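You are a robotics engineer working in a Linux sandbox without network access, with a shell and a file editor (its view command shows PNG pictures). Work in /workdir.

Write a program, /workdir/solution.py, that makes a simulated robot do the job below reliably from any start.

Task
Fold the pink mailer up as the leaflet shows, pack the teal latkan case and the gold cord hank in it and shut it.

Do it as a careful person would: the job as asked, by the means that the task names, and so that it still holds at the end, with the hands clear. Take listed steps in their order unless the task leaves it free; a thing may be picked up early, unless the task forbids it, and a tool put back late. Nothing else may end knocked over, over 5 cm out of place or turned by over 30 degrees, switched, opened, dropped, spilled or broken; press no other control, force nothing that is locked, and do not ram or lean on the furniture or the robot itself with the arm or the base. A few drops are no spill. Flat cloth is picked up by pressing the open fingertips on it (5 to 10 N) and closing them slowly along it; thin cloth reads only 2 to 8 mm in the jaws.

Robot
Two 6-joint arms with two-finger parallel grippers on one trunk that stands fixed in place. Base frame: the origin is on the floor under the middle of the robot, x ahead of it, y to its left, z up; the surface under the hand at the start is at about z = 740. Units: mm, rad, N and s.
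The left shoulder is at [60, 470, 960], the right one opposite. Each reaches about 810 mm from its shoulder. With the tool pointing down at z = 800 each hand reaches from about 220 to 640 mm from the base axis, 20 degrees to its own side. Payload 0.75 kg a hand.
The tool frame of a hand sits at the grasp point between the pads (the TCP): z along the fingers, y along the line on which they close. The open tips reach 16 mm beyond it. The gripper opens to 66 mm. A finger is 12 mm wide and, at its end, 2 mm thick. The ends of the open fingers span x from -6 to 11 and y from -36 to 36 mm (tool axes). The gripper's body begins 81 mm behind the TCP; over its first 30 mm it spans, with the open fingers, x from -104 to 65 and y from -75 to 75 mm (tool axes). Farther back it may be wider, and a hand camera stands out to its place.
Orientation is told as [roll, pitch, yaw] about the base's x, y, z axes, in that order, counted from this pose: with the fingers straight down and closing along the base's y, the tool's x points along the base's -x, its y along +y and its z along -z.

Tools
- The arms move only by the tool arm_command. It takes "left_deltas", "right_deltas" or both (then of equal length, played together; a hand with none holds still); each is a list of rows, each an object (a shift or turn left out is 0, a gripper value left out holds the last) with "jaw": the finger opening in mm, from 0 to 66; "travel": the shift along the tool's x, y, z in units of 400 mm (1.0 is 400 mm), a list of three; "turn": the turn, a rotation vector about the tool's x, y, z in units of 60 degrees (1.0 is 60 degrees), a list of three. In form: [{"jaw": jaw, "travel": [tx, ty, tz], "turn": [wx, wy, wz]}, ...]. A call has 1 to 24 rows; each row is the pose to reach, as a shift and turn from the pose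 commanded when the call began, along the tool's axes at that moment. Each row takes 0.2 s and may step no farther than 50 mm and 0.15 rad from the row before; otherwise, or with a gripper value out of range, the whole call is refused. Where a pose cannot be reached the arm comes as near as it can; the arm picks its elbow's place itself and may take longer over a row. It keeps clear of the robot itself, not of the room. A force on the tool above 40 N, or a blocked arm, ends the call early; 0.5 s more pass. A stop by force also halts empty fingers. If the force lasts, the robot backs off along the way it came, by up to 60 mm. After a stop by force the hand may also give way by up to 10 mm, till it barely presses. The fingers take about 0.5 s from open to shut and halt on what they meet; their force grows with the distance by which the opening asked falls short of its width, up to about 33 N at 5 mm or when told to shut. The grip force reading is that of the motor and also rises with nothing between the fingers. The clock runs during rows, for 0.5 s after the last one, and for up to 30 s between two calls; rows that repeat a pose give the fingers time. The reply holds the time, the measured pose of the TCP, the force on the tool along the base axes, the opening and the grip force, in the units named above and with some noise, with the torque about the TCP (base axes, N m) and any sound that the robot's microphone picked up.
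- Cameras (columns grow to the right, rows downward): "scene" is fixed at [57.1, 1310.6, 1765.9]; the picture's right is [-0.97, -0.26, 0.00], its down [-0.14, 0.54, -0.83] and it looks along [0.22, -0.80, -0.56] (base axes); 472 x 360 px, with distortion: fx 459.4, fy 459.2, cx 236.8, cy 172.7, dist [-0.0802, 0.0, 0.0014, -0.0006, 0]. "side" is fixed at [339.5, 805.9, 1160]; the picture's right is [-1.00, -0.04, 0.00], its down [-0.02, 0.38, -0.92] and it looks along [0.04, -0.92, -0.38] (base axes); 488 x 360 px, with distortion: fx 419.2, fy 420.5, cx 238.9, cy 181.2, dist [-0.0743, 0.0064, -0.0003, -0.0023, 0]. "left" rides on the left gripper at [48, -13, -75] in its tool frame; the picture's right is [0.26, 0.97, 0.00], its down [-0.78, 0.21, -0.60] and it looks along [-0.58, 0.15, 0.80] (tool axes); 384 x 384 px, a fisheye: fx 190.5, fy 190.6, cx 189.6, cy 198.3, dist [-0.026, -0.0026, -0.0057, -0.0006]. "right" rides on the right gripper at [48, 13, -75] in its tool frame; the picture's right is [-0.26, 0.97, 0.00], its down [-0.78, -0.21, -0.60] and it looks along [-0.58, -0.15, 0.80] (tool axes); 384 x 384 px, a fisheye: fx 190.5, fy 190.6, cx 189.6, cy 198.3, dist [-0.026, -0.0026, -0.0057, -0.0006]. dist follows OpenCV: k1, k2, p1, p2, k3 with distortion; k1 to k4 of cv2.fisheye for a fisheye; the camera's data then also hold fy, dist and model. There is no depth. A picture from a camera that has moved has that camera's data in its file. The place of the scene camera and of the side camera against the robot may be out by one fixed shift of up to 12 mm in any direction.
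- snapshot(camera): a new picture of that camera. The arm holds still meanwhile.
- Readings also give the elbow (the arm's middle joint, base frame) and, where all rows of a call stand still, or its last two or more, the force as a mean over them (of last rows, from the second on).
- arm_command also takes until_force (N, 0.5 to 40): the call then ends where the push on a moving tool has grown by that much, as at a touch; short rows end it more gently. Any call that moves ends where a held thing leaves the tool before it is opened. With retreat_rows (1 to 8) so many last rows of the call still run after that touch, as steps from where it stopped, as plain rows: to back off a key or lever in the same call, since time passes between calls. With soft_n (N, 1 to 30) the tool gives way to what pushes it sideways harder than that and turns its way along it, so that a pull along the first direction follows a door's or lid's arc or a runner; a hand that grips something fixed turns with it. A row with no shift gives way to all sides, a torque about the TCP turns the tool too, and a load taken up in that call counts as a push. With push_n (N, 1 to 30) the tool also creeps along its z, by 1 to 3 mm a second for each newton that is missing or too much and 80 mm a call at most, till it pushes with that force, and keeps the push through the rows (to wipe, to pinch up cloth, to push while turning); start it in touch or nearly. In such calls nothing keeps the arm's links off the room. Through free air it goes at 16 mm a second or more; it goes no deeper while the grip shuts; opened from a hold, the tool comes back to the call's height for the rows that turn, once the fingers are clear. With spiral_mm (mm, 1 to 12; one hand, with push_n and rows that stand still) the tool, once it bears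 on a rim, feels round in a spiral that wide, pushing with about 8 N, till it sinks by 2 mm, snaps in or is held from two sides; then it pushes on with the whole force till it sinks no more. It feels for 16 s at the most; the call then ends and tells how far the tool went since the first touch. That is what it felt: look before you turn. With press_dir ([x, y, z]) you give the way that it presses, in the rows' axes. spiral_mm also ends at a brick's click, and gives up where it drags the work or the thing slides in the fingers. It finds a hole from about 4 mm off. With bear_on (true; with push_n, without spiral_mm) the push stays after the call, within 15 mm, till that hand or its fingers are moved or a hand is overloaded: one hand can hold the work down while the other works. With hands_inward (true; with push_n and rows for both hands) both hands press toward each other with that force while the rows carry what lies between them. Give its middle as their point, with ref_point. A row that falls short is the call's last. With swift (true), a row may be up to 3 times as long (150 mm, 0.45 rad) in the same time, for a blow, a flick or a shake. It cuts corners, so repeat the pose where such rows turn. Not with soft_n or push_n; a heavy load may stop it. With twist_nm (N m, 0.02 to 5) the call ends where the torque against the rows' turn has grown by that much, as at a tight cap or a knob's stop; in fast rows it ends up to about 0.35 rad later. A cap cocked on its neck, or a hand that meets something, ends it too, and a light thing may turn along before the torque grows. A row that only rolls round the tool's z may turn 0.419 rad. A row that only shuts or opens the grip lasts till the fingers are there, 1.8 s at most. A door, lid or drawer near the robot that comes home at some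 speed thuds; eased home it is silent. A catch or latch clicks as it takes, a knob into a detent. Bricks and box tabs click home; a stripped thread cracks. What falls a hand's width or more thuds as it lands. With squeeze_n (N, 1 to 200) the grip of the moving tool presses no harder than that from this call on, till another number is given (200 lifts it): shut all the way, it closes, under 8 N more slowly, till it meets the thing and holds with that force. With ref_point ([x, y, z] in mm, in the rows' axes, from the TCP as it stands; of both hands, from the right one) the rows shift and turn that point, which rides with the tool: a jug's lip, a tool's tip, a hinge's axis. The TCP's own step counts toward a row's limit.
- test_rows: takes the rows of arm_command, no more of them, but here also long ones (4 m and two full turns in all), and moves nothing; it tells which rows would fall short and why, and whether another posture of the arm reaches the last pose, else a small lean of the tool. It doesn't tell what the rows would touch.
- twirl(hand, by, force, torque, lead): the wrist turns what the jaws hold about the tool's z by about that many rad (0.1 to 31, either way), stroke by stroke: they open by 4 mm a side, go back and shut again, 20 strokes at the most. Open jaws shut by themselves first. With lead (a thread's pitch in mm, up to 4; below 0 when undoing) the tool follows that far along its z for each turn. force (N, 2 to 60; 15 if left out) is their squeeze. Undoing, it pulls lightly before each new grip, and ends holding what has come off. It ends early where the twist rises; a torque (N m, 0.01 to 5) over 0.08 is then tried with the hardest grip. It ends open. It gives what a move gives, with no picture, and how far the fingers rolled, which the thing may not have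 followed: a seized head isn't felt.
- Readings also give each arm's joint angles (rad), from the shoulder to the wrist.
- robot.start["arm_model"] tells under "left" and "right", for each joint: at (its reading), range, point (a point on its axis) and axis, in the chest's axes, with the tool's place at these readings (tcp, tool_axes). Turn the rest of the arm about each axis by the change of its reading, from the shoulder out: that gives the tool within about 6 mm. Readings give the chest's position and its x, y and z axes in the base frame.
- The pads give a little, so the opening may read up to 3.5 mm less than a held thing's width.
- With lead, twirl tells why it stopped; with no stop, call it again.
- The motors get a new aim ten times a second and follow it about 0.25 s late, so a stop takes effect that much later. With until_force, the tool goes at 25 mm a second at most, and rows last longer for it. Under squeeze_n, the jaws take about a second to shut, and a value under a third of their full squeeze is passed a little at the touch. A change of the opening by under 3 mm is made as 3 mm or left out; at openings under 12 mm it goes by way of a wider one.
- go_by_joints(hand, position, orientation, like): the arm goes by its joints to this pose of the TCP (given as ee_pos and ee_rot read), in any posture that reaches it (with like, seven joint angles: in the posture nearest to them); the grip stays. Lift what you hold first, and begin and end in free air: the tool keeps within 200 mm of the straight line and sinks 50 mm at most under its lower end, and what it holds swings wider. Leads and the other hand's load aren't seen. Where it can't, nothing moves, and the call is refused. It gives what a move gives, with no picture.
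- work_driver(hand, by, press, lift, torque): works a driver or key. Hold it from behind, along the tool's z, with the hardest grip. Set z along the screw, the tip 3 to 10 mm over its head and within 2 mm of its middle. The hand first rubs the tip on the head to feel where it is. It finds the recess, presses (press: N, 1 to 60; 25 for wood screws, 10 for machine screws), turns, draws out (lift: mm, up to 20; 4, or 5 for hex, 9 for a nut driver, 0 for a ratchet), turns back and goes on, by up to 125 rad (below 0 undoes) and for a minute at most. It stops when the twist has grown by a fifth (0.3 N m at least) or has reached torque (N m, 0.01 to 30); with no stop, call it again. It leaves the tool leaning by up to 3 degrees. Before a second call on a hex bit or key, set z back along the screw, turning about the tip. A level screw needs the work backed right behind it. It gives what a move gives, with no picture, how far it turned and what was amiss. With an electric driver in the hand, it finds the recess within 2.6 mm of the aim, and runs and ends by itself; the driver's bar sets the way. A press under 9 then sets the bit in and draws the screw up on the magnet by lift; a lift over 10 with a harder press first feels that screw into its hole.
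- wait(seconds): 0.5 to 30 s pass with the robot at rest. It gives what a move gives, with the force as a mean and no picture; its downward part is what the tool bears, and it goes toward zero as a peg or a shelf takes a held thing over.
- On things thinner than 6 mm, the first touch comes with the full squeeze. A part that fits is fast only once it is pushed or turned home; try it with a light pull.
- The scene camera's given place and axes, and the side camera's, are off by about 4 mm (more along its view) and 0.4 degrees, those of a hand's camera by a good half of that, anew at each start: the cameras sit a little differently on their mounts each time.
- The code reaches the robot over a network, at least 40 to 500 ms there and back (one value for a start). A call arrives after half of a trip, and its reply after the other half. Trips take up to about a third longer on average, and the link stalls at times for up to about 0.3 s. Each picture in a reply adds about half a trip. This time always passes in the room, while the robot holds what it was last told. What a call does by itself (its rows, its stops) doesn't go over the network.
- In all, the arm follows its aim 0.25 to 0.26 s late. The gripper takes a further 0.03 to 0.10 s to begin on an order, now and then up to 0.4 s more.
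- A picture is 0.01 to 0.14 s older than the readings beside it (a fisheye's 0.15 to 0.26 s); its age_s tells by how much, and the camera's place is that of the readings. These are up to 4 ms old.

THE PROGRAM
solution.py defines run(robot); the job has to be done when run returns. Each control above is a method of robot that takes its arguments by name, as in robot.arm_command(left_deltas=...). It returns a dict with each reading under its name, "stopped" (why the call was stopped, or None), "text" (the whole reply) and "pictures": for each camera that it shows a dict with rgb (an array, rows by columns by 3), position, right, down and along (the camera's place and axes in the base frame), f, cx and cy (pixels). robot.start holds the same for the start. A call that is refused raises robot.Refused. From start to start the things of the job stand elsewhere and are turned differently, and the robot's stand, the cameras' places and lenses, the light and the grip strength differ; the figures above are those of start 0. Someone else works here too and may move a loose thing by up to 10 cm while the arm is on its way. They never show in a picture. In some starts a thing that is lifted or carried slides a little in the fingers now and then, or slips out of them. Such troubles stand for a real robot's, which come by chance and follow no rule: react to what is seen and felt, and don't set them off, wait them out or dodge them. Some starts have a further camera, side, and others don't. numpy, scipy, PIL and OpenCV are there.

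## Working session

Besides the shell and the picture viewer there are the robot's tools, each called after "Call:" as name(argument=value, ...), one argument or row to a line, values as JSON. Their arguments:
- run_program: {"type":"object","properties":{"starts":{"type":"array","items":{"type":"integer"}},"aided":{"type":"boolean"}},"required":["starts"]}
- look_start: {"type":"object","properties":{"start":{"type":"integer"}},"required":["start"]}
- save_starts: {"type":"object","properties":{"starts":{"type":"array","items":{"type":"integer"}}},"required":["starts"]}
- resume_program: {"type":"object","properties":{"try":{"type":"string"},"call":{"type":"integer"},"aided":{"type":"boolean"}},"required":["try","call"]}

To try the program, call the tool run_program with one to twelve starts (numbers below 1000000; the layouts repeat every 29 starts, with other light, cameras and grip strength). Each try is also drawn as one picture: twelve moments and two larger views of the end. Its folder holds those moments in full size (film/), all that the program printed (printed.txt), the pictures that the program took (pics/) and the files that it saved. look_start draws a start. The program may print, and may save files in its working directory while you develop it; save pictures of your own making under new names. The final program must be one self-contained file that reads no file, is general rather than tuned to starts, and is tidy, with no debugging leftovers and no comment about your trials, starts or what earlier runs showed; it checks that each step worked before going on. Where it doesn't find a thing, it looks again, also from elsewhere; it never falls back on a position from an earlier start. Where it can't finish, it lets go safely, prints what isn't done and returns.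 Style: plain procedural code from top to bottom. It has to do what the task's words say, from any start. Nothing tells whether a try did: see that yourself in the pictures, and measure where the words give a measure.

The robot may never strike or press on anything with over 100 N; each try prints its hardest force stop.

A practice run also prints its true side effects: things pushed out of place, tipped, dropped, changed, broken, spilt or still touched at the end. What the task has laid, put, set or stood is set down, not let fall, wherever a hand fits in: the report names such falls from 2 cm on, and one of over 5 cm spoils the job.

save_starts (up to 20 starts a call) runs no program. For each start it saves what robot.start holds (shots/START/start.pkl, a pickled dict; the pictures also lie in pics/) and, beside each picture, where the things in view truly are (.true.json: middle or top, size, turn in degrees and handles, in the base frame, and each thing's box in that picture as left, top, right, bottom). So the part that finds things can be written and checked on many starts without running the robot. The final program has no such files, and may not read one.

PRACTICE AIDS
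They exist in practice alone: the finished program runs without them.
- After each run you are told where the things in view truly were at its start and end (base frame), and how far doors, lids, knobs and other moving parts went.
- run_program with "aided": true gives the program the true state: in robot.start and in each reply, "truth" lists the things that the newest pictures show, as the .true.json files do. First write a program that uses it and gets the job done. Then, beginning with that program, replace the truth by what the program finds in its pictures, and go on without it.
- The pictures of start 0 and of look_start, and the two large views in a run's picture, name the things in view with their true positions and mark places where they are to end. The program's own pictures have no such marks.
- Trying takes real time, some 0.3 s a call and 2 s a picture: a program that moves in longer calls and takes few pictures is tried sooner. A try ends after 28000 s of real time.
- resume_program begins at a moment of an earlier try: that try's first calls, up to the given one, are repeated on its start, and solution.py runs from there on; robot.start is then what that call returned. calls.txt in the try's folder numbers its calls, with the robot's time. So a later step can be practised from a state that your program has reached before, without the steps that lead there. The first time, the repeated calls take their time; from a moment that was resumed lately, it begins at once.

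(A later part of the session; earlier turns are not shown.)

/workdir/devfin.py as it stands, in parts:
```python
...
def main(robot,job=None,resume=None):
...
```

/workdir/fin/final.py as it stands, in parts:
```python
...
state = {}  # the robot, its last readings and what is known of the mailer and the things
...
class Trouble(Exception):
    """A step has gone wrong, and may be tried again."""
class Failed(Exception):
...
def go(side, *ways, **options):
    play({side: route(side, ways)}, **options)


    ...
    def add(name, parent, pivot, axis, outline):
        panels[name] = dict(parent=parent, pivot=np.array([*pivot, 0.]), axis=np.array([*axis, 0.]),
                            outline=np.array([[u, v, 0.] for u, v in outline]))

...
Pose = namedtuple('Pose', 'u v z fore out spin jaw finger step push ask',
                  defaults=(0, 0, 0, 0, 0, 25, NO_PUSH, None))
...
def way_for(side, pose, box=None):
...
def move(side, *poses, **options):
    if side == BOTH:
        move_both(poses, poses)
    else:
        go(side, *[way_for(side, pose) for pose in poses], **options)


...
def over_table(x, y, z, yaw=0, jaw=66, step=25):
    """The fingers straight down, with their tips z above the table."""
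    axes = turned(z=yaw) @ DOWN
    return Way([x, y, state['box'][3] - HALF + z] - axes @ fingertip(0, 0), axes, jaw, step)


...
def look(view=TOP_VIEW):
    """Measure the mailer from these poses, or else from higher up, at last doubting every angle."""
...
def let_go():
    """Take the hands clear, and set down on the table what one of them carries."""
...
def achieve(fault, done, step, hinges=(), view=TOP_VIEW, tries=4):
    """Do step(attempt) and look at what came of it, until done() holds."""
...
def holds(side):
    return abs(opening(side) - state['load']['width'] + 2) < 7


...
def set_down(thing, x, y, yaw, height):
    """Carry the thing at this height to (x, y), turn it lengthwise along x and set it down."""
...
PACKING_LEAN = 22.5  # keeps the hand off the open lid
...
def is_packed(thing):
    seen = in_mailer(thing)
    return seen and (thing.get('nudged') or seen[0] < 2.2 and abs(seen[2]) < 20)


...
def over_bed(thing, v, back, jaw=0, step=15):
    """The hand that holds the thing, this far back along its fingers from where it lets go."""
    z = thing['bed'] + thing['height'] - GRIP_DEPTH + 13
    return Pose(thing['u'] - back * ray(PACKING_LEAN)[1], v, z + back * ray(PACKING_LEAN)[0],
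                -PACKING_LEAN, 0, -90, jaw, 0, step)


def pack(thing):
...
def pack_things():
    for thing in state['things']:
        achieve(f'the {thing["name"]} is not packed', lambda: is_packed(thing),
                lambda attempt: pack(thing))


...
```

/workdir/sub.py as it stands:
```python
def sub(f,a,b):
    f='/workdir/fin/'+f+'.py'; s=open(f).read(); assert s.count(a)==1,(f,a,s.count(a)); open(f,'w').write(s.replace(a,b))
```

```bash
cd /workdir && python - <<'EOF'
from sub import sub
sub('c','step=4, push=(0, 0, -11)) for spot in spots]','step=4, push=(0, 0, -9)) for spot in spots]')
EOF
cat fin/[abcd].py > fin/final.py; grep -n "offset_in_hand<pack" runs/105_start2018/log.txt | cut -c1-120; grep -A8 -m1 "offset_in_hand<pack" runs/105_start2018/log.txt | cut -c1-150
cat > droptest.py <<'EOF'
from devfin import *
def dropper(k,v,back=115,rest=None):
    def job(r):
        th=F.state['things'][k]; F.state['load']=th; s=th['side']
        F.move(s,F.over_bed(th,v,back,step=25)); F.state['carrying']=None
        F.move(s,*[F.over_bed(th,v,back,60)]*3); F.move(s,F.over_bed(th,v,back,0))
        F.state['carrying']=s; F.let_go(); F.look()
        try: F.achieve('it is not packed',lambda:F.is_packed(th),lambda a:F.pack(th),tries=3); print('The thing is packed')
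        except F.Failed as e: print('Stopped',e)
        if rest: rest()
    return job
EOF
```

```text
321:#364 offset_in_hand<pack<pack_things 
350:#391 offset_in_hand<pack<pack_things 
#364 offset_in_hand<pack<pack_things 
  offset -2.0
#366 pack<pack_things l[21  2 22] e[ 1  0 -2] F[-3  4  1] j44.8 
#367 pack<pack_things l[21  2 22] e[ 1  0 -2] F[-1  2  1] j51.8 
#368 pack<pack_things l[-27  76 129] e[-10 -99 -11] F[ 3 -4  0] j51.8 
#369 pack<pack_things l[-30 170 141] e[0 0 1] F[-4  2  0] j51.8 
#370 go_above<look<pack_things l[ -1 147 173] e[-1  2 -2] F[ 3 -4  0] j65.9 r[  -2 -145  176] e[-2  0  1] F[-4 -2  0] j65.6 
#371 see<look<pack_things 
  track fit 1.06 [372.8   8.9  -3.3] 
```

```bash
cd /workdir && ls runs/105_start2018/st | grep -x "36[45].pkl"; cat > solution.py <<'EOF'
import sys; sys.path.insert(0,'/workdir')
from droptest import *
def run(robot): main(robot,dropper(0,70),resume=('105_start2018',365))
EOF
```

```text
364.pkl
365.pkl
```

Call:
resume_program(
  try="105_start2018",
  call=365,
  aided=true,
)

```text
start 2018: the program ran to its end; ended at 711 s after 1 calls; force stops 0; side effects: order case is still touched; picture: runs/106_start2018/film.png
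truly, at the start (base frame, mm): pink mailer middle [335.0, -53.0, 741.0], turned -71.0 degrees; teal latkan case middle [448.0, 294.0, 749.0], turned 180.0 degrees; pink mailer inside top [339.0, -52.0, 743.0], turned -71.0 degrees; gold cord hank middle [319.0, -356.0, 748.0], turned 108.0 degrees; pink mailer left back ear middle [381.0, 83.0, 741.0], turned to 0.0 degrees (shut 90.0, open 0.0); pink mailer left lid wing middle [467.0, 102.0, 741.0], turned to 0.0 degrees (shut 90.0, open 0.0); pink mailer left wall top middle [284.0, 98.0, 741.0], turned to 0.0 degrees (shut 90.0, open 0.0); pink mailer left inner wall middle [273.0, 131.0, 741.0], turned to 0.0 degrees (shut 90.0, open 0.0); pink mailer left outer wall middle [295.0, 65.0, 741.0], turned to -0.0 degrees (shut 90.0, open 0.0); pink mailer back wall middle [419.0, -25.0, 741.0], turned to -0.0 degrees (shut 90.0, open 0.0); pink mailer lid middle [500.0, 2.0, 741.0], turned to -0.0 degrees (shut 90.0, open 0.0); pink mailer left front ear middle [216.0, 28.0, 741.0], turned to -0.0 degrees (shut 90.0, open 0.0); pink mailer right front ear middle [290.0, -190.0, 741.0], turned to -0.0 degrees (shut 90.0, open 0.0); pink mailer right outer wall middle [375.0, -172.0, 741.0], turned to -0.0 degrees (shut 90.0, open 0.0); pink mailer tuck flap middle [579.0, 29.0, 741.0], turned to -0.0 degrees (shut 90.0, open 0.0); pink mailer right wall top middle [386.0, -205.0, 741.0], turned to 0.0 degrees (shut 90.0, open 0.0)
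truly, at the end (base frame, mm): pink mailer middle [376.0, 7.0, 741.0], turned -93.0 degrees; teal latkan case middle [331.0, 312.0, 991.0], turned 177.0 degrees; pink mailer inside top [380.0, 7.0, 743.0], turned -93.0 degrees; gold cord hank middle [319.0, -356.0, 748.0], turned 108.0 degrees; pink mailer right lid wing middle [429.0, -101.0, 860.0], turned to -0.2 degrees (shut 90.0, open 0.0); pink mailer right wall top middle [371.0, -83.0, 805.0], turned to 87.7 degrees (shut 90.0, open 0.0); pink mailer right outer wall middle [370.0, -86.0, 773.0], turned to 89.6 degrees (shut 90.0, open 0.0); pink mailer right front ear middle [339.0, -81.0, 772.0], turned to 89.5 degrees (shut 90.0, open 0.0); pink mailer right inner wall middle [371.0, -79.0, 774.0], turned to 91.7 degrees (shut 90.0, open 0.0); pink mailer right back ear middle [403.0, -84.0, 772.0], turned to 89.5 degrees (shut 90.0, open 0.0); pink mailer tuck flap middle [436.0, 4.0, 942.0], turned to -0.0 degrees (shut 90.0, open 0.0); pink mailer lid middle [434.0, 4.0, 859.0], turned to -0.4 degrees (shut 90.0, open 0.0); pink mailer front wall middle [319.0, 11.0, 773.0], turned to 89.1 degrees (shut 90.0, open 0.0); pink mailer left lid wing middle [440.0, 109.0, 860.0], turned to -0.9 degrees (shut 90.0, open 0.0); pink mailer back wall middle [432.0, 4.0, 773.0], turned to 89.1 degrees (shut 90.0, open 0.0); pink mailer left wall top middle [380.0, 97.0, 805.0], turned to 89.7 degrees (shut 90.0, open 0.0)
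truly, parts that move: pink mailer left back ear turns from 90 (shut) to 0 (open) degrees: 0 at the start, 0 to 172 on the way, 89.5 at the end; pink mailer left lid wing turns from 90 (shut) to 0 (open) degrees: 0 at the start, -1 to 0.1 on the way, -0.9 at the end; pink mailer left wall top turns from 90 (shut) to 0 (open) degrees: 0 at the start, -0.8 to 126.6 on the way, 89.7 at the end; pink mailer left inner wall turns from 90 (shut) to 0 (open) degrees: 0 at the start, -9.1 to 110.4 on the way, 90.7 at the end; pink mailer left outer wall turns from 90 (shut) to 0 (open) degrees: -0 at the start, -0 to 90.4 on the way, 89.6 at the end; pink mailer back wall turns from 90 (shut) to 0 (open) degrees: -0 at the start, -0 to 89.7 on the way, 89.1 at the end; pink mailer lid turns from 90 (shut) to 0 (open) degrees: -0 at the start, -1.3 to -0 on the way, -0.4 at the end; pink mailer left front ear turns from 90 (shut) to 0 (open) degrees: -0 at the start, -27.9 to 147.4 on the way, 89.5 at the end
Traceback (most recent call last):
```

```bash
cd /workdir && cat runs/106_start2018/log.txt | cut -c1-200 | tail -20
```

```text
#366  l[-59 301 248] e[-17 232 119] F[ 1  0 -3] j44.8 Rtop=88 Route=90 Rfronear=90 Rinne=92 Rbackear=90 fron=89 back=89 Ltop=90 
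Traceback (most recent call last):
  File "/workdir/devfin.py", line 41, in main
    (job or F.run)(r)
    ~~~~~~~~~~~~~~^^^
  File "/workdir/droptest.py", line 5, in job
    F.move(s,F.over_bed(th,v,back,step=25)); F.state['carrying']=None
    ~~~~~~^^^^^^^^^^^^^^^^^^^^^^^^^^^^^^^^^
  File "/workdir/fin/final.py", line 849, in move
    go(side, *[way_for(side, pose) for pose in poses], **options)
    ~~^^^^^^^^^^^^^^^^^^^^^^^^^^^^^^^^^^^^^^^^^^^^^^^^^^^^^^^^^^^
  File "/workdir/fin/final.py", line 298, in go
    play({side: route(side, ways)}, **options)
    ~~~~^^^^^^^^^^^^^^^^^^^^^^^^^^^^^^^^^^^^^^
  File "/workdir/fin/final.py", line 294, in play
    raise Trouble(stop)
final.Trouble: the left hand is not where it was sent
```

```bash
cd /workdir && sed -i "s/,365))/,364))/" solution.py && cat solution.py
```

```text
import sys; sys.path.insert(0,'/workdir')
from droptest import *
def run(robot): main(robot,dropper(0,70),resume=('105_start2018',364))
```

Call:
resume_program(
  try="105_start2018",
  call=365,
  aided=true,
)

```text
start 2018: the program ran to its end; ended at 746 s after 20 calls; force stops 0; side effects: order case was dropped, not set down; teal latkan case was let fall 7 cm into its place; picture: runs/107_start2018/film.png
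truly, at the start (base frame, mm): pink mailer middle [335.0, -53.0, 741.0], turned -71.0 degrees; teal latkan case middle [448.0, 294.0, 749.0], turned 180.0 degrees; pink mailer inside top [339.0, -52.0, 743.0], turned -71.0 degrees; gold cord hank middle [319.0, -356.0, 748.0], turned 108.0 degrees; pink mailer left back ear middle [381.0, 83.0, 741.0], turned to 0.0 degrees (shut 90.0, open 0.0); pink mailer left lid wing middle [467.0, 102.0, 741.0], turned to 0.0 degrees (shut 90.0, open 0.0); pink mailer left wall top middle [284.0, 98.0, 741.0], turned to 0.0 degrees (shut 90.0, open 0.0); pink mailer left inner wall middle [273.0, 131.0, 741.0], turned to 0.0 degrees (shut 90.0, open 0.0); pink mailer left outer wall middle [295.0, 65.0, 741.0], turned to -0.0 degrees (shut 90.0, open 0.0); pink mailer back wall middle [419.0, -25.0, 741.0], turned to -0.0 degrees (shut 90.0, open 0.0); pink mailer lid middle [500.0, 2.0, 741.0], turned to -0.0 degrees (shut 90.0, open 0.0); pink mailer left front ear middle [216.0, 28.0, 741.0], turned to -0.0 degrees (shut 90.0, open 0.0); pink mailer right front ear middle [290.0, -190.0, 741.0], turned to -0.0 degrees (shut 90.0, open 0.0); pink mailer right outer wall middle [375.0, -172.0, 741.0], turned to -0.0 degrees (shut 90.0, open 0.0); pink mailer tuck flap middle [579.0, 29.0, 741.0], turned to -0.0 degrees (shut 90.0, open 0.0); pink mailer right wall top middle [386.0, -205.0, 741.0], turned to 0.0 degrees (shut 90.0, open 0.0)
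truly, at the end (base frame, mm): pink mailer middle [376.0, 5.0, 741.0], turned -93.0 degrees; teal latkan case middle [370.0, 27.0, 752.0], turned 177.0 degrees; pink mailer inside top [380.0, 4.0, 743.0], turned -93.0 degrees; gold cord hank middle [319.0, -356.0, 748.0], turned 108.0 degrees; pink mailer right lid wing middle [428.0, -104.0, 860.0], turned to -0.2 degrees (shut 90.0, open 0.0); pink mailer left lid wing middle [441.0, 106.0, 860.0], turned to -0.9 degrees (shut 90.0, open 0.0); pink mailer right wall top middle [371.0, -86.0, 805.0], turned to 87.7 degrees (shut 90.0, open 0.0); pink mailer left wall top middle [382.0, 95.0, 805.0], turned to 89.8 degrees (shut 90.0, open 0.0); pink mailer tuck flap middle [436.0, 1.0, 942.0], turned to -0.0 degrees (shut 90.0, open 0.0); pink mailer right outer wall middle [371.0, -89.0, 773.0], turned to 89.6 degrees (shut 90.0, open 0.0); pink mailer right inner wall middle [371.0, -82.0, 774.0], turned to 91.6 degrees (shut 90.0, open 0.0); pink mailer right front ear middle [339.0, -84.0, 772.0], turned to 89.5 degrees (shut 90.0, open 0.0); pink mailer left outer wall middle [382.0, 98.0, 773.0], turned to 89.6 degrees (shut 90.0, open 0.0); pink mailer lid middle [434.0, 1.0, 859.0], turned to -0.2 degrees (shut 90.0, open 0.0); pink mailer left inner wall middle [381.0, 91.0, 774.0], turned to 90.6 degrees (shut 90.0, open 0.0); pink mailer left front ear middle [350.0, 96.0, 772.0], turned to 89.5 degrees (shut 90.0, open 0.0)
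truly, parts that move: pink mailer left back ear turns from 90 (shut) to 0 (open) degrees: 0 at the start, 0 to 89.6 on the way, 89.6 at the end; pink mailer left lid wing turns from 90 (shut) to 0 (open) degrees: 0 at the start, -0.9 to 0 on the way, -0.9 at the end; pink mailer left wall top turns from 90 (shut) to 0 (open) degrees: 0 at the start, 0 to 89.8 on the way, 89.8 at the end; pink mailer left inner wall turns from 90 (shut) to 0 (open) degrees: 0 at the start, 0 to 90.7 on the way, 90.6 at the end; pink mailer left outer wall turns from 90 (shut) to 0 (open) degrees: -0 at the start, -0 to 89.6 on the way, 89.6 at the end; pink mailer back wall turns from 90 (shut) to 0 (open) degrees: -0 at the start, -0 to 89.3 on the way, 89.3 at the end; pink mailer lid turns from 90 (shut) to 0 (open) degrees: -0 at the start, -0.4 to -0 on the way, -0.2 at the end; pink mailer left front ear turns from 90 (shut) to 0 (open) degrees: -0 at the start, -0 to 89.5 on the way, 89.5 at the end
The thing is packed
 384
```

```bash
cd /workdir && grep "nudge\|in mailer\|So far" runs/107_start2018/log.txt | cut -c1-140; sed -i "s/dropper(0,70)/dropper(0,112)/" solution.py
```

```text
  in mailer [ 4.8 18.  44.4]
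  in mailer [ 4.8 18.  44.4]
#378 nudge<pack r[ -20 -200  174] e[ 0  0 -1] F[4 3 0] j65.6 Lfronear=90 
#379 nudge<pack l[ 17 117  69] e[ 38 -58 -73] F[-2  3  0] j0.0 
#380 nudge<pack l[-30 170 137] e[ 0  0 -3] F[ 4 -2  0] j52.4 
  in mailer [ 0.1 -8.1 25. ]
```

Call:
resume_program(
  try="105_start2018",
  call=365,
  aided=true,
)

```text
start 2018: the program ran to its end; ended at 950 s after 232 calls; force stops 0; side effects: order case was dropped, not set down; teal latkan case was let fall 9 cm into its place; picture: runs/108_start2018/film.png
truly, at the start (base frame, mm): pink mailer middle [335.0, -53.0, 741.0], turned -71.0 degrees; teal latkan case middle [448.0, 294.0, 749.0], turned 180.0 degrees; pink mailer inside top [339.0, -52.0, 743.0], turned -71.0 degrees; gold cord hank middle [319.0, -356.0, 748.0], turned 108.0 degrees; pink mailer left back ear middle [381.0, 83.0, 741.0], turned to 0.0 degrees (shut 90.0, open 0.0); pink mailer left lid wing middle [467.0, 102.0, 741.0], turned to 0.0 degrees (shut 90.0, open 0.0); pink mailer left wall top middle [284.0, 98.0, 741.0], turned to 0.0 degrees (shut 90.0, open 0.0); pink mailer left inner wall middle [273.0, 131.0, 741.0], turned to 0.0 degrees (shut 90.0, open 0.0); pink mailer left outer wall middle [295.0, 65.0, 741.0], turned to -0.0 degrees (shut 90.0, open 0.0); pink mailer back wall middle [419.0, -25.0, 741.0], turned to -0.0 degrees (shut 90.0, open 0.0); pink mailer lid middle [500.0, 2.0, 741.0], turned to -0.0 degrees (shut 90.0, open 0.0); pink mailer left front ear middle [216.0, 28.0, 741.0], turned to -0.0 degrees (shut 90.0, open 0.0); pink mailer right front ear middle [290.0, -190.0, 741.0], turned to -0.0 degrees (shut 90.0, open 0.0); pink mailer right outer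 wall middle [375.0, -172.0, 741.0], turned to -0.0 degrees (shut 90.0, open 0.0); pink mailer tuck flap middle [579.0, 29.0, 741.0], turned to -0.0 degrees (shut 90.0, open 0.0); pink mailer right wall top middle [386.0, -205.0, 741.0], turned to 0.0 degrees (shut 90.0, open 0.0)
truly, at the end (base frame, mm): pink mailer middle [376.0, 6.0, 741.0], turned -93.0 degrees; teal latkan case middle [350.0, 136.0, 788.0], turned 177.0 degrees; pink mailer inside top [380.0, 6.0, 743.0], turned -93.0 degrees; gold cord hank middle [319.0, -356.0, 748.0], turned 108.0 degrees; pink mailer right lid wing middle [429.0, -103.0, 860.0], turned to -0.2 degrees (shut 90.0, open 0.0); pink mailer left lid wing middle [441.0, 107.0, 860.0], turned to -0.9 degrees (shut 90.0, open 0.0); pink mailer right wall top middle [371.0, -84.0, 805.0], turned to 87.7 degrees (shut 90.0, open 0.0); pink mailer left wall top middle [382.0, 96.0, 805.0], turned to 89.7 degrees (shut 90.0, open 0.0); pink mailer tuck flap middle [437.0, 2.0, 942.0], turned to -0.0 degrees (shut 90.0, open 0.0); pink mailer right outer wall middle [371.0, -88.0, 773.0], turned to 89.6 degrees (shut 90.0, open 0.0); pink mailer right inner wall middle [371.0, -81.0, 774.0], turned to 91.7 degrees (shut 90.0, open 0.0); pink mailer left outer wall middle [382.0, 99.0, 773.0], turned to 89.6 degrees (shut 90.0, open 0.0); pink mailer right back ear middle [403.0, -86.0, 772.0], turned to 89.5 degrees (shut 90.0, open 0.0); pink mailer left inner wall middle [381.0, 92.0, 774.0], turned to 90.6 degrees (shut 90.0, open 0.0); pink mailer right front ear middle [339.0, -82.0, 772.0], turned to 89.5 degrees (shut 90.0, open 0.0); pink mailer left back ear middle [413.0, 94.0, 772.0], turned to 89.5 degrees (shut 90.0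, open 0.0)
truly, parts that move: pink mailer left back ear turns from 90 (shut) to 0 (open) degrees: 0 at the start, 0 to 89.5 on the way, 89.5 at the end; pink mailer left lid wing turns from 90 (shut) to 0 (open) degrees: 0 at the start, -0.9 to 0 on the way, -0.9 at the end; pink mailer left wall top turns from 90 (shut) to 0 (open) degrees: 0 at the start, 0 to 89.7 on the way, 89.7 at the end; pink mailer left inner wall turns from 90 (shut) to 0 (open) degrees: 0 at the start, 0 to 90.7 on the way, 90.6 at the end; pink mailer left outer wall turns from 90 (shut) to 0 (open) degrees: -0 at the start, -0 to 89.6 on the way, 89.6 at the end; pink mailer back wall turns from 90 (shut) to 0 (open) degrees: -0 at the start, -0 to 89.3 on the way, 89.3 at the end; pink mailer lid turns from 90 (shut) to 0 (open) degrees: -0 at the start, -0.5 to -0 on the way, -0.5 at the end; pink mailer left front ear turns from 90 (shut) to 0 (open) degrees: -0 at the start, -0 to 89.5 on the way, 89.5 at the end
So far it is not packed: the teal latkan case is not found.
 So far it is not packed: the teal latkan case is not found.
 So far it is not packed: the teal latkan case is not found.
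 Stopped it is not packed
 596
```

```bash
cd /workdir && python - <<'EOF'
from sub import sub
sub('d','''    for leg in ([over_table(x, y, 40, yaw, jaw=0, step=10)],
                [over_table(x, y, 120, yaw, jaw=0),
                 way_for(side, Pose(-30, 220, 130, -PACKING_LEAN / 2, spin=-90))]):
        go(side, *leg)
        if not holds(side):
            raise Trouble('it has slipped out of the fingers')
''','''    height = 35 if abs(y) > 185 else 120  # low, unless the mailer may be in the way
    go(side, over_table(x, y, height, yaw, jaw=0, step=10),
       way_for(side, Pose(-30, 280, height, spin=-90)))
    if not holds(side):
        raise Trouble('it has slipped out of the fingers')
''')
sub('d','''    move(side, over_bed(thing, v, 115, step=25), over_bed(thing, v, 15),
         over_bed(thing, v, 0, step=5), over_bed(thing, v, 0))
''','''    move(side, Pose(-30, 220, 130, -PACKING_LEAN / 2, spin=-90, step=30),
         over_bed(thing, v, 115, step=30), over_bed(thing, v, 20))
    move(side, over_bed(thing, v, 0, step=5), over_bed(thing, v, 0))
''')
EOF
cat fin/[abcd].py > fin/final.py; cat > solution.py <<'EOF'
import sys; sys.path.insert(0,'/workdir')
from devfin import *
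def job(r):
    th=F.state['load']=F.state['things'][0]
    F.set_down(th,440,300,-90,120); F.look(); F.pack_things(); print('The things are packed')
def run(robot): main(robot,job,resume=('105_start2018',364))
EOF
```

```text
(no output)
```

Call:
resume_program(
  try="105_start2018",
  call=365,
  aided=true,
)

```text
start 2018: the program ran to its end; ended at 803 s after 61 calls; force stops 0; side effects: none; picture: runs/109_start2018/film.png
truly, at the start (base frame, mm): pink mailer middle [335.0, -53.0, 741.0], turned -71.0 degrees; teal latkan case middle [448.0, 294.0, 749.0], turned 180.0 degrees; pink mailer inside top [339.0, -52.0, 743.0], turned -71.0 degrees; gold cord hank middle [319.0, -356.0, 748.0], turned 108.0 degrees; pink mailer left back ear middle [381.0, 83.0, 741.0], turned to 0.0 degrees (shut 90.0, open 0.0); pink mailer left lid wing middle [467.0, 102.0, 741.0], turned to 0.0 degrees (shut 90.0, open 0.0); pink mailer left wall top middle [284.0, 98.0, 741.0], turned to 0.0 degrees (shut 90.0, open 0.0); pink mailer left inner wall middle [273.0, 131.0, 741.0], turned to 0.0 degrees (shut 90.0, open 0.0); pink mailer left outer wall middle [295.0, 65.0, 741.0], turned to -0.0 degrees (shut 90.0, open 0.0); pink mailer back wall middle [419.0, -25.0, 741.0], turned to -0.0 degrees (shut 90.0, open 0.0); pink mailer lid middle [500.0, 2.0, 741.0], turned to -0.0 degrees (shut 90.0, open 0.0); pink mailer left front ear middle [216.0, 28.0, 741.0], turned to -0.0 degrees (shut 90.0, open 0.0); pink mailer right front ear middle [290.0, -190.0, 741.0], turned to -0.0 degrees (shut 90.0, open 0.0); pink mailer right outer wall middle [375.0, -172.0, 741.0], turned to -0.0 degrees (shut 90.0, open 0.0); pink mailer tuck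 flap middle [579.0, 29.0, 741.0], turned to -0.0 degrees (shut 90.0, open 0.0); pink mailer right wall top middle [386.0, -205.0, 741.0], turned to 0.0 degrees (shut 90.0, open 0.0)
truly, at the end (base frame, mm): pink mailer middle [375.0, 8.0, 741.0], turned -93.0 degrees; teal latkan case middle [402.0, 11.0, 752.0], turned 177.0 degrees; pink mailer inside top [379.0, 7.0, 743.0], turned -93.0 degrees; gold cord hank middle [397.0, 4.0, 769.0], turned 175.0 degrees; pink mailer right lid wing middle [429.0, -101.0, 860.0], turned to -0.2 degrees (shut 90.0, open 0.0); pink mailer left lid wing middle [440.0, 110.0, 860.0], turned to -0.9 degrees (shut 90.0, open 0.0); pink mailer right wall top middle [370.0, -82.0, 805.0], turned to 87.7 degrees (shut 90.0, open 0.0); pink mailer left wall top middle [380.0, 98.0, 805.0], turned to 89.7 degrees (shut 90.0, open 0.0); pink mailer right outer wall middle [370.0, -86.0, 773.0], turned to 89.6 degrees (shut 90.0, open 0.0); pink mailer tuck flap middle [436.0, 4.0, 942.0], turned to -0.0 degrees (shut 90.0, open 0.0); pink mailer right inner wall middle [371.0, -79.0, 774.0], turned to 91.7 degrees (shut 90.0, open 0.0); pink mailer right front ear middle [339.0, -81.0, 772.0], turned to 89.5 degrees (shut 90.0, open 0.0); pink mailer left outer wall middle [380.0, 101.0, 773.0], turned to 89.6 degrees (shut 90.0, open 0.0); pink mailer left inner wall middle [380.0, 94.0, 774.0], turned to 90.7 degrees (shut 90.0, open 0.0); pink mailer left front ear middle [348.0, 99.0, 772.0], turned to 89.5 degrees (shut 90.0, open 0.0); pink mailer left back ear middle [412.0, 96.0, 772.0], turned to 89.5 degrees (shut 90.0, open 0.0)
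truly, parts that move: pink mailer left back ear turns from 90 (shut) to 0 (open) degrees: 0 at the start, 0 to 89.5 on the way, 89.5 at the end; pink mailer left lid wing turns from 90 (shut) to 0 (open) degrees: 0 at the start, -0.9 to 0 on the way, -0.9 at the end; pink mailer left wall top turns from 90 (shut) to 0 (open) degrees: 0 at the start, 0 to 89.7 on the way, 89.7 at the end; pink mailer left inner wall turns from 90 (shut) to 0 (open) degrees: 0 at the start, 0 to 90.7 on the way, 90.7 at the end; pink mailer left outer wall turns from 90 (shut) to 0 (open) degrees: -0 at the start, -0 to 89.6 on the way, 89.6 at the end; pink mailer back wall turns from 90 (shut) to 0 (open) degrees: -0 at the start, -0 to 89.1 on the way, 89.1 at the end; pink mailer lid turns from 90 (shut) to 0 (open) degrees: -0 at the start, -0.7 to -0 on the way, -0.7 at the end; pink mailer left front ear turns from 90 (shut) to 0 (open) degrees: -0 at the start, -0 to 89.5 on the way, 89.5 at the end
The things are packed
 425
```

```bash
cd /workdir && cat fin/[abcd].py > fin/final.py && cp fin/final.py solution.py && python - <<'EOF'
import ast,builtins,symtable,re
s=open('solution.py').read(); t=symtable.symtable(s,'s','exec'); G={x.get_name() for x in t.get_symbols() if x.is_assigned() or x.is_imported() or x.is_namespace()}
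used=set()
def walk(t):
    for x in t.get_symbols():
        if x.is_global() and x.is_referenced():
            used.add(x.get_name())
            if x.get_name() not in G and not hasattr(builtins,x.get_name()): print('undefined',t.get_name(),x.get_name())
    for c in t.get_children(): walk(c)
walk(t); print('unused',G-used); print('widest',max(map(len,s.split('\n'))),'lines',s.count('\n'), re.findall(r'open\(|truth|pickle|/workdir',s))
EOF
```

```text
unused {'hinge', 'run'}
widest 100 lines 2084 []
```

Call:
run_program(
  starts=[5800,5803,5805,5816,5820,5821,5822,5823,5824,5825,5826,5827],
  aided=false,
)

```text
start 5800: the program ran to its end; ended at 1127 s after 547 calls; force stops 0; side effects: none; picture: runs/110_start5800/film.png
truly, at the start (base frame, mm): pink mailer middle [335.0, -50.0, 741.0], turned -106.0 degrees; teal latkan case middle [398.0, 295.0, 749.0], turned -76.0 degrees; pink mailer inside top [339.0, -51.0, 743.0], turned -106.0 degrees; gold cord hank middle [413.0, -335.0, 748.0], turned -154.0 degrees; pink mailer right back ear middle [386.0, -185.0, 741.0], turned to 0.0 degrees (shut 90.0, open 0.0); pink mailer right outer wall middle [300.0, -170.0, 741.0], turned to -0.0 degrees (shut 90.0, open 0.0); pink mailer right wall top middle [290.0, -203.0, 741.0], turned to 0.0 degrees (shut 90.0, open 0.0); pink mailer back wall middle [420.0, -75.0, 741.0], turned to -0.0 degrees (shut 90.0, open 0.0); pink mailer right lid wing middle [474.0, -200.0, 741.0], turned to 0.0 degrees (shut 90.0, open 0.0); pink mailer right inner wall middle [281.0, -236.0, 741.0], turned to 0.0 degrees (shut 90.0, open 0.0); pink mailer lid middle [503.0, -99.0, 741.0], turned to -0.0 degrees (shut 90.0, open 0.0); pink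 mailer right front ear middle [220.0, -136.0, 741.0], turned to -0.0 degrees (shut 90.0, open 0.0); pink mailer front wall middle [251.0, -25.0, 741.0], turned to 0.0 degrees (shut 90.0, open 0.0); pink mailer left front ear middle [285.0, 85.0, 741.0], turned to -0.0 degrees (shut 90.0, open 0.0); pink mailer tuck flap middle [582.0, -122.0, 741.0], turned to -0.0 degrees (shut 90.0, open 0.0); pink mailer left back ear middle [451.0, 36.0, 741.0], turned to 0.0 degrees (shut 90.0, open 0.0)
truly, at the end (base frame, mm): pink mailer middle [365.0, -4.0, 741.0], turned -91.0 degrees; teal latkan case middle [390.0, -4.0, 752.0], turned 179.0 degrees; pink mailer inside top [369.0, -4.0, 743.0], turned -91.0 degrees; gold cord hank middle [382.0, -10.0, 769.0], turned -3.0 degrees; pink mailer left wall top middle [367.0, 86.0, 805.0], turned to 90.0 degrees (shut 90.0, open 0.0); pink mailer right wall top middle [364.0, -94.0, 804.0], turned to 94.8 degrees (shut 90.0, open 0.0); pink mailer left outer wall middle [367.0, 90.0, 773.0], turned to 89.6 degrees (shut 90.0, open 0.0); pink mailer left lid wing middle [368.0, 78.0, 779.0], turned to 90.6 degrees (shut 90.0, open 0.0); pink mailer right outer wall middle [364.0, -97.0, 773.0], turned to 89.6 degrees (shut 90.0, open 0.0); pink mailer right front ear middle [332.0, -93.0, 772.0], turned to 89.5 degrees (shut 90.0, open 0.0); pink mailer left front ear middle [335.0, 87.0, 772.0], turned to 89.5 degrees (shut 90.0, open 0.0); pink mailer right lid wing middle [365.0, -85.0, 779.0], turned to 92.4 degrees (shut 90.0, open 0.0); pink mailer left inner wall middle [367.0, 83.0, 774.0], turned to 90.3 degrees (shut 90.0, open 0.0); pink mailer right inner wall middle [364.0, -91.0, 773.0], turned to 85.4 degrees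 (shut 90.0, open 0.0); pink mailer left back ear middle [398.0, 86.0, 771.0], turned to 89.6 degrees (shut 90.0, open 0.0); pink mailer right back ear middle [395.0, -95.0, 771.0], turned to 89.5 degrees (shut 90.0, open 0.0)
truly, parts that move: pink mailer right back ear turns from 90 (shut) to 0 (open) degrees: 0 at the start, 0 to 172 on the way, 89.5 at the end; pink mailer right outer wall turns from 90 (shut) to 0 (open) degrees: -0 at the start, -0.1 to 90.4 on the way, 89.6 at the end; pink mailer right wall top turns from 90 (shut) to 0 (open) degrees: 0 at the start, -0.8 to 140.6 on the way, 94.8 at the end; pink mailer back wall turns from 90 (shut) to 0 (open) degrees: -0 at the start, -0 to 91.1 on the way, 91.1 at the end; pink mailer right lid wing turns from 90 (shut) to 0 (open) degrees: 0 at the start, 0 to 154.7 on the way, 92.4 at the end; pink mailer right inner wall turns from 90 (shut) to 0 (open) degrees: 0 at the start, -20.1 to 110.2 on the way, 85.4 at the end; pink mailer lid turns from 90 (shut) to 0 (open) degrees: -0 at the start, -5.2 to 91.3 on the way, 91.2 at the end; pink mailer right front ear turns from 90 (shut) to 0 (open) degrees: -0 at the start, -32.2 to 147.5 on the way, 89.5 at the end
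The mailer is folded, packed and shut.

start 5803: the program ran to its end; ended at 1140 s after 518 calls; force stops 0; side effects: none; picture: runs/110_start5803/film.png
truly, at the start (base frame, mm): pink mailer middle [346.0, -70.0, 741.0], turned -112.0 degrees; teal latkan case middle [324.0, 218.0, 749.0], turned 84.0 degrees; pink mailer inside top [350.0, -71.0, 743.0], turned -112.0 degrees; gold cord hank middle [282.0, -408.0, 748.0], turned 111.0 degrees; pink mailer right wall top middle [287.0, -218.0, 741.0], turned to 0.0 degrees (shut 90.0, open 0.0); pink mailer right inner wall middle [274.0, -250.0, 741.0], turned to 0.0 degrees (shut 90.0, open 0.0); pink mailer right back ear middle [384.0, -209.0, 741.0], turned to 0.0 degrees (shut 90.0, open 0.0); pink mailer right outer wall middle [300.0, -186.0, 741.0], turned to -0.0 degrees (shut 90.0, open 0.0); pink mailer left front ear middle [309.0, 69.0, 741.0], turned to -0.0 degrees (shut 90.0, open 0.0); pink mailer right lid wing middle [469.0, -233.0, 741.0], turned to 0.0 degrees (shut 90.0, open 0.0); pink mailer right front ear middle [223.0, -144.0, 741.0], turned to -0.0 degrees (shut 90.0, open 0.0); pink mailer front wall middle [265.0, -37.0, 741.0], turned to 0.0 degrees (shut 90.0, open 0.0); pink mailer left outer wall middle [393.0, 46.0, 741.0], turned to -0.0 degrees (shut 90.0, open 0.0); pink mailer back wall middle [428.0, -103.0, 741.0], turned to -0.0 degrees (shut 90.0, open 0.0); pink mailer left wall top middle [406.0, 79.0, 741.0], turned to 0.0 degrees (shut 90.0, open 0.0); pink mailer left inner wall middle [419.0, 110.0, 741.0], turned to 0.0 degrees (shut 90.0, open 0.0)
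truly, at the end (base frame, mm): pink mailer middle [372.0, 1.0, 741.0], turned -92.0 degrees; teal latkan case middle [395.0, 1.0, 752.0], turned 0.0 degrees; pink mailer inside top [376.0, 1.0, 743.0], turned -92.0 degrees; gold cord hank middle [396.0, -2.0, 769.0], turned 179.0 degrees; pink mailer left wall top middle [375.0, 91.0, 804.0], turned to 92.3 degrees (shut 90.0, open 0.0); pink mailer right wall top middle [370.0, -89.0, 804.0], turned to 93.4 degrees (shut 90.0, open 0.0); pink mailer left outer wall middle [375.0, 94.0, 773.0], turned to 89.6 degrees (shut 90.0, open 0.0); pink mailer left lid wing middle [376.0, 83.0, 779.0], turned to 89.9 degrees (shut 90.0, open 0.0); pink mailer right outer wall middle [370.0, -93.0, 773.0], turned to 89.6 degrees (shut 90.0, open 0.0); pink mailer left front ear middle [343.0, 92.0, 772.0], turned to 89.5 degrees (shut 90.0, open 0.0); pink mailer left inner wall middle [375.0, 87.0, 773.0], turned to 87.7 degrees (shut 90.0, open 0.0); pink mailer right lid wing middle [371.0, -80.0, 779.0], turned to 92.1 degrees (shut 90.0, open 0.0); pink mailer right front ear middle [338.0, -88.0, 772.0], turned to 89.5 degrees (shut 90.0, open 0.0); pink mailer right inner wall middle [370.0, -86.0, 773.0], turned to 86.0 degrees (shut 90.0, open 0.0); pink mailer left back ear middle [406.0, 90.0, 771.0], turned to 89.5 degrees (shut 90.0, open 0.0); pink mailer right back ear middle [401.0, -90.0, 771.0], turned to 89.5 degrees (shut 90.0, open 0.0)
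truly, parts that move: pink mailer right wall top turns from 90 (shut) to 0 (open) degrees: 0 at the start, -0.8 to 128.3 on the way, 93.4 at the end; pink mailer right inner wall turns from 90 (shut) to 0 (open) degrees: 0 at the start, -12.1 to 108.7 on the way, 86 at the end; pink mailer right back ear turns from 90 (shut) to 0 (open) degrees: 0 at the start, 0 to 172 on the way, 89.5 at the end; pink mailer right outer wall turns from 90 (shut) to 0 (open) degrees: -0 at the start, -0 to 90.4 on the way, 89.6 at the end; pink mailer left front ear turns from 90 (shut) to 0 (open) degrees: -0 at the start, -10.4 to 146.5 on the way, 89.5 at the end; pink mailer right lid wing turns from 90 (shut) to 0 (open) degrees: 0 at the start, 0 to 154.1 on the way, 92.1 at the end; pink mailer right front ear turns from 90 (shut) to 0 (open) degrees: -0 at the start, -10.4 to 147.8 on the way, 89.5 at the end; pink mailer front wall turns from 90 (shut) to 0 (open) degrees: 0 at the start, 0 to 139.9 on the way, 89.2 at the end
The mailer is folded, packed and shut.

start 5805: the program ran to its end; ended at 1357 s after 540 calls; force stops 0; side effects: none; picture: runs/110_start5805/film.png
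truly, at the start (base frame, mm): pink mailer middle [389.0, -73.0, 741.0], turned -121.0 degrees; teal latkan case middle [433.0, 301.0, 749.0], turned -83.0 degrees; pink mailer inside top [393.0, -75.0, 743.0], turned -121.0 degrees; gold cord hank middle [448.0, -388.0, 748.0], turned 42.0 degrees; pink mailer left front ear middle [374.0, 70.0, 741.0], turned to -0.0 degrees (shut 90.0, open 0.0); pink mailer right outer wall middle [325.0, -180.0, 741.0], turned to -0.0 degrees (shut 90.0, open 0.0); pink mailer right back ear middle [404.0, -216.0, 741.0], turned to 0.0 degrees (shut 90.0, open 0.0); pink mailer right wall top middle [307.0, -210.0, 741.0], turned to 0.0 degrees (shut 90.0, open 0.0); pink mailer right inner wall middle [289.0, -240.0, 741.0], turned to 0.0 degrees (shut 90.0, open 0.0); pink mailer front wall middle [314.0, -28.0, 741.0], turned to 0.0 degrees (shut 90.0, open 0.0); pink mailer left outer wall middle [454.0, 34.0, 741.0], turned to -0.0 degrees (shut 90.0, open 0.0); pink mailer back wall middle [465.0, -119.0, 741.0], turned to -0.0 degrees (shut 90.0, open 0.0); pink mailer left wall top middle [472.0, 64.0, 741.0], turned to 0.0 degrees (shut 90.0, open 0.0); pink mailer right front ear middle [256.0, -127.0, 741.0], turned to -0.0 degrees (shut 90.0, open 0.0); pink mailer right lid wing middle [485.0, -254.0, 741.0], turned to 0.0 degrees (shut 90.0, open 0.0); pink mailer left inner wall middle [489.0, 93.0, 741.0], turned to 0.0 degrees (shut 90.0, open 0.0)
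truly, at the end (base frame, mm): pink mailer middle [357.0, -3.0, 741.0], turned -89.0 degrees; teal latkan case middle [383.0, 1.0, 752.0], turned -179.0 degrees; pink mailer inside top [361.0, -3.0, 743.0], turned -89.0 degrees; gold cord hank middle [380.0, -5.0, 769.0], turned -179.0 degrees; pink mailer left wall top middle [355.0, 87.0, 804.0], turned to 91.3 degrees (shut 90.0, open 0.0); pink mailer right wall top middle [359.0, -93.0, 805.0], turned to 85.0 degrees (shut 90.0, open 0.0); pink mailer left outer wall middle [355.0, 91.0, 773.0], turned to 89.6 degrees (shut 90.0, open 0.0); pink mailer left lid wing middle [356.0, 79.0, 779.0], turned to 89.1 degrees (shut 90.0, open 0.0); pink mailer right outer wall middle [359.0, -96.0, 773.0], turned to 89.6 degrees (shut 90.0, open 0.0); pink mailer left front ear middle [324.0, 87.0, 772.0], turned to 89.5 degrees (shut 90.0, open 0.0); pink mailer right lid wing middle [359.0, -84.0, 779.0], turned to 92.3 degrees (shut 90.0, open 0.0); pink mailer right front ear middle [327.0, -94.0, 772.0], turned to 89.5 degrees (shut 90.0, open 0.0); pink mailer left inner wall middle [355.0, 84.0, 773.0], turned to 88.7 degrees (shut 90.0, open 0.0); pink mailer right inner wall middle [359.0, -89.0, 774.0], turned to 94.3 degrees (shut 90.0, open 0.0); pink mailer left back ear middle [386.0, 88.0, 771.0], turned to 89.5 degrees (shut 90.0, open 0.0); pink mailer right back ear middle [390.0, -93.0, 771.0], turned to 89.5 degrees (shut 90.0, open 0.0)
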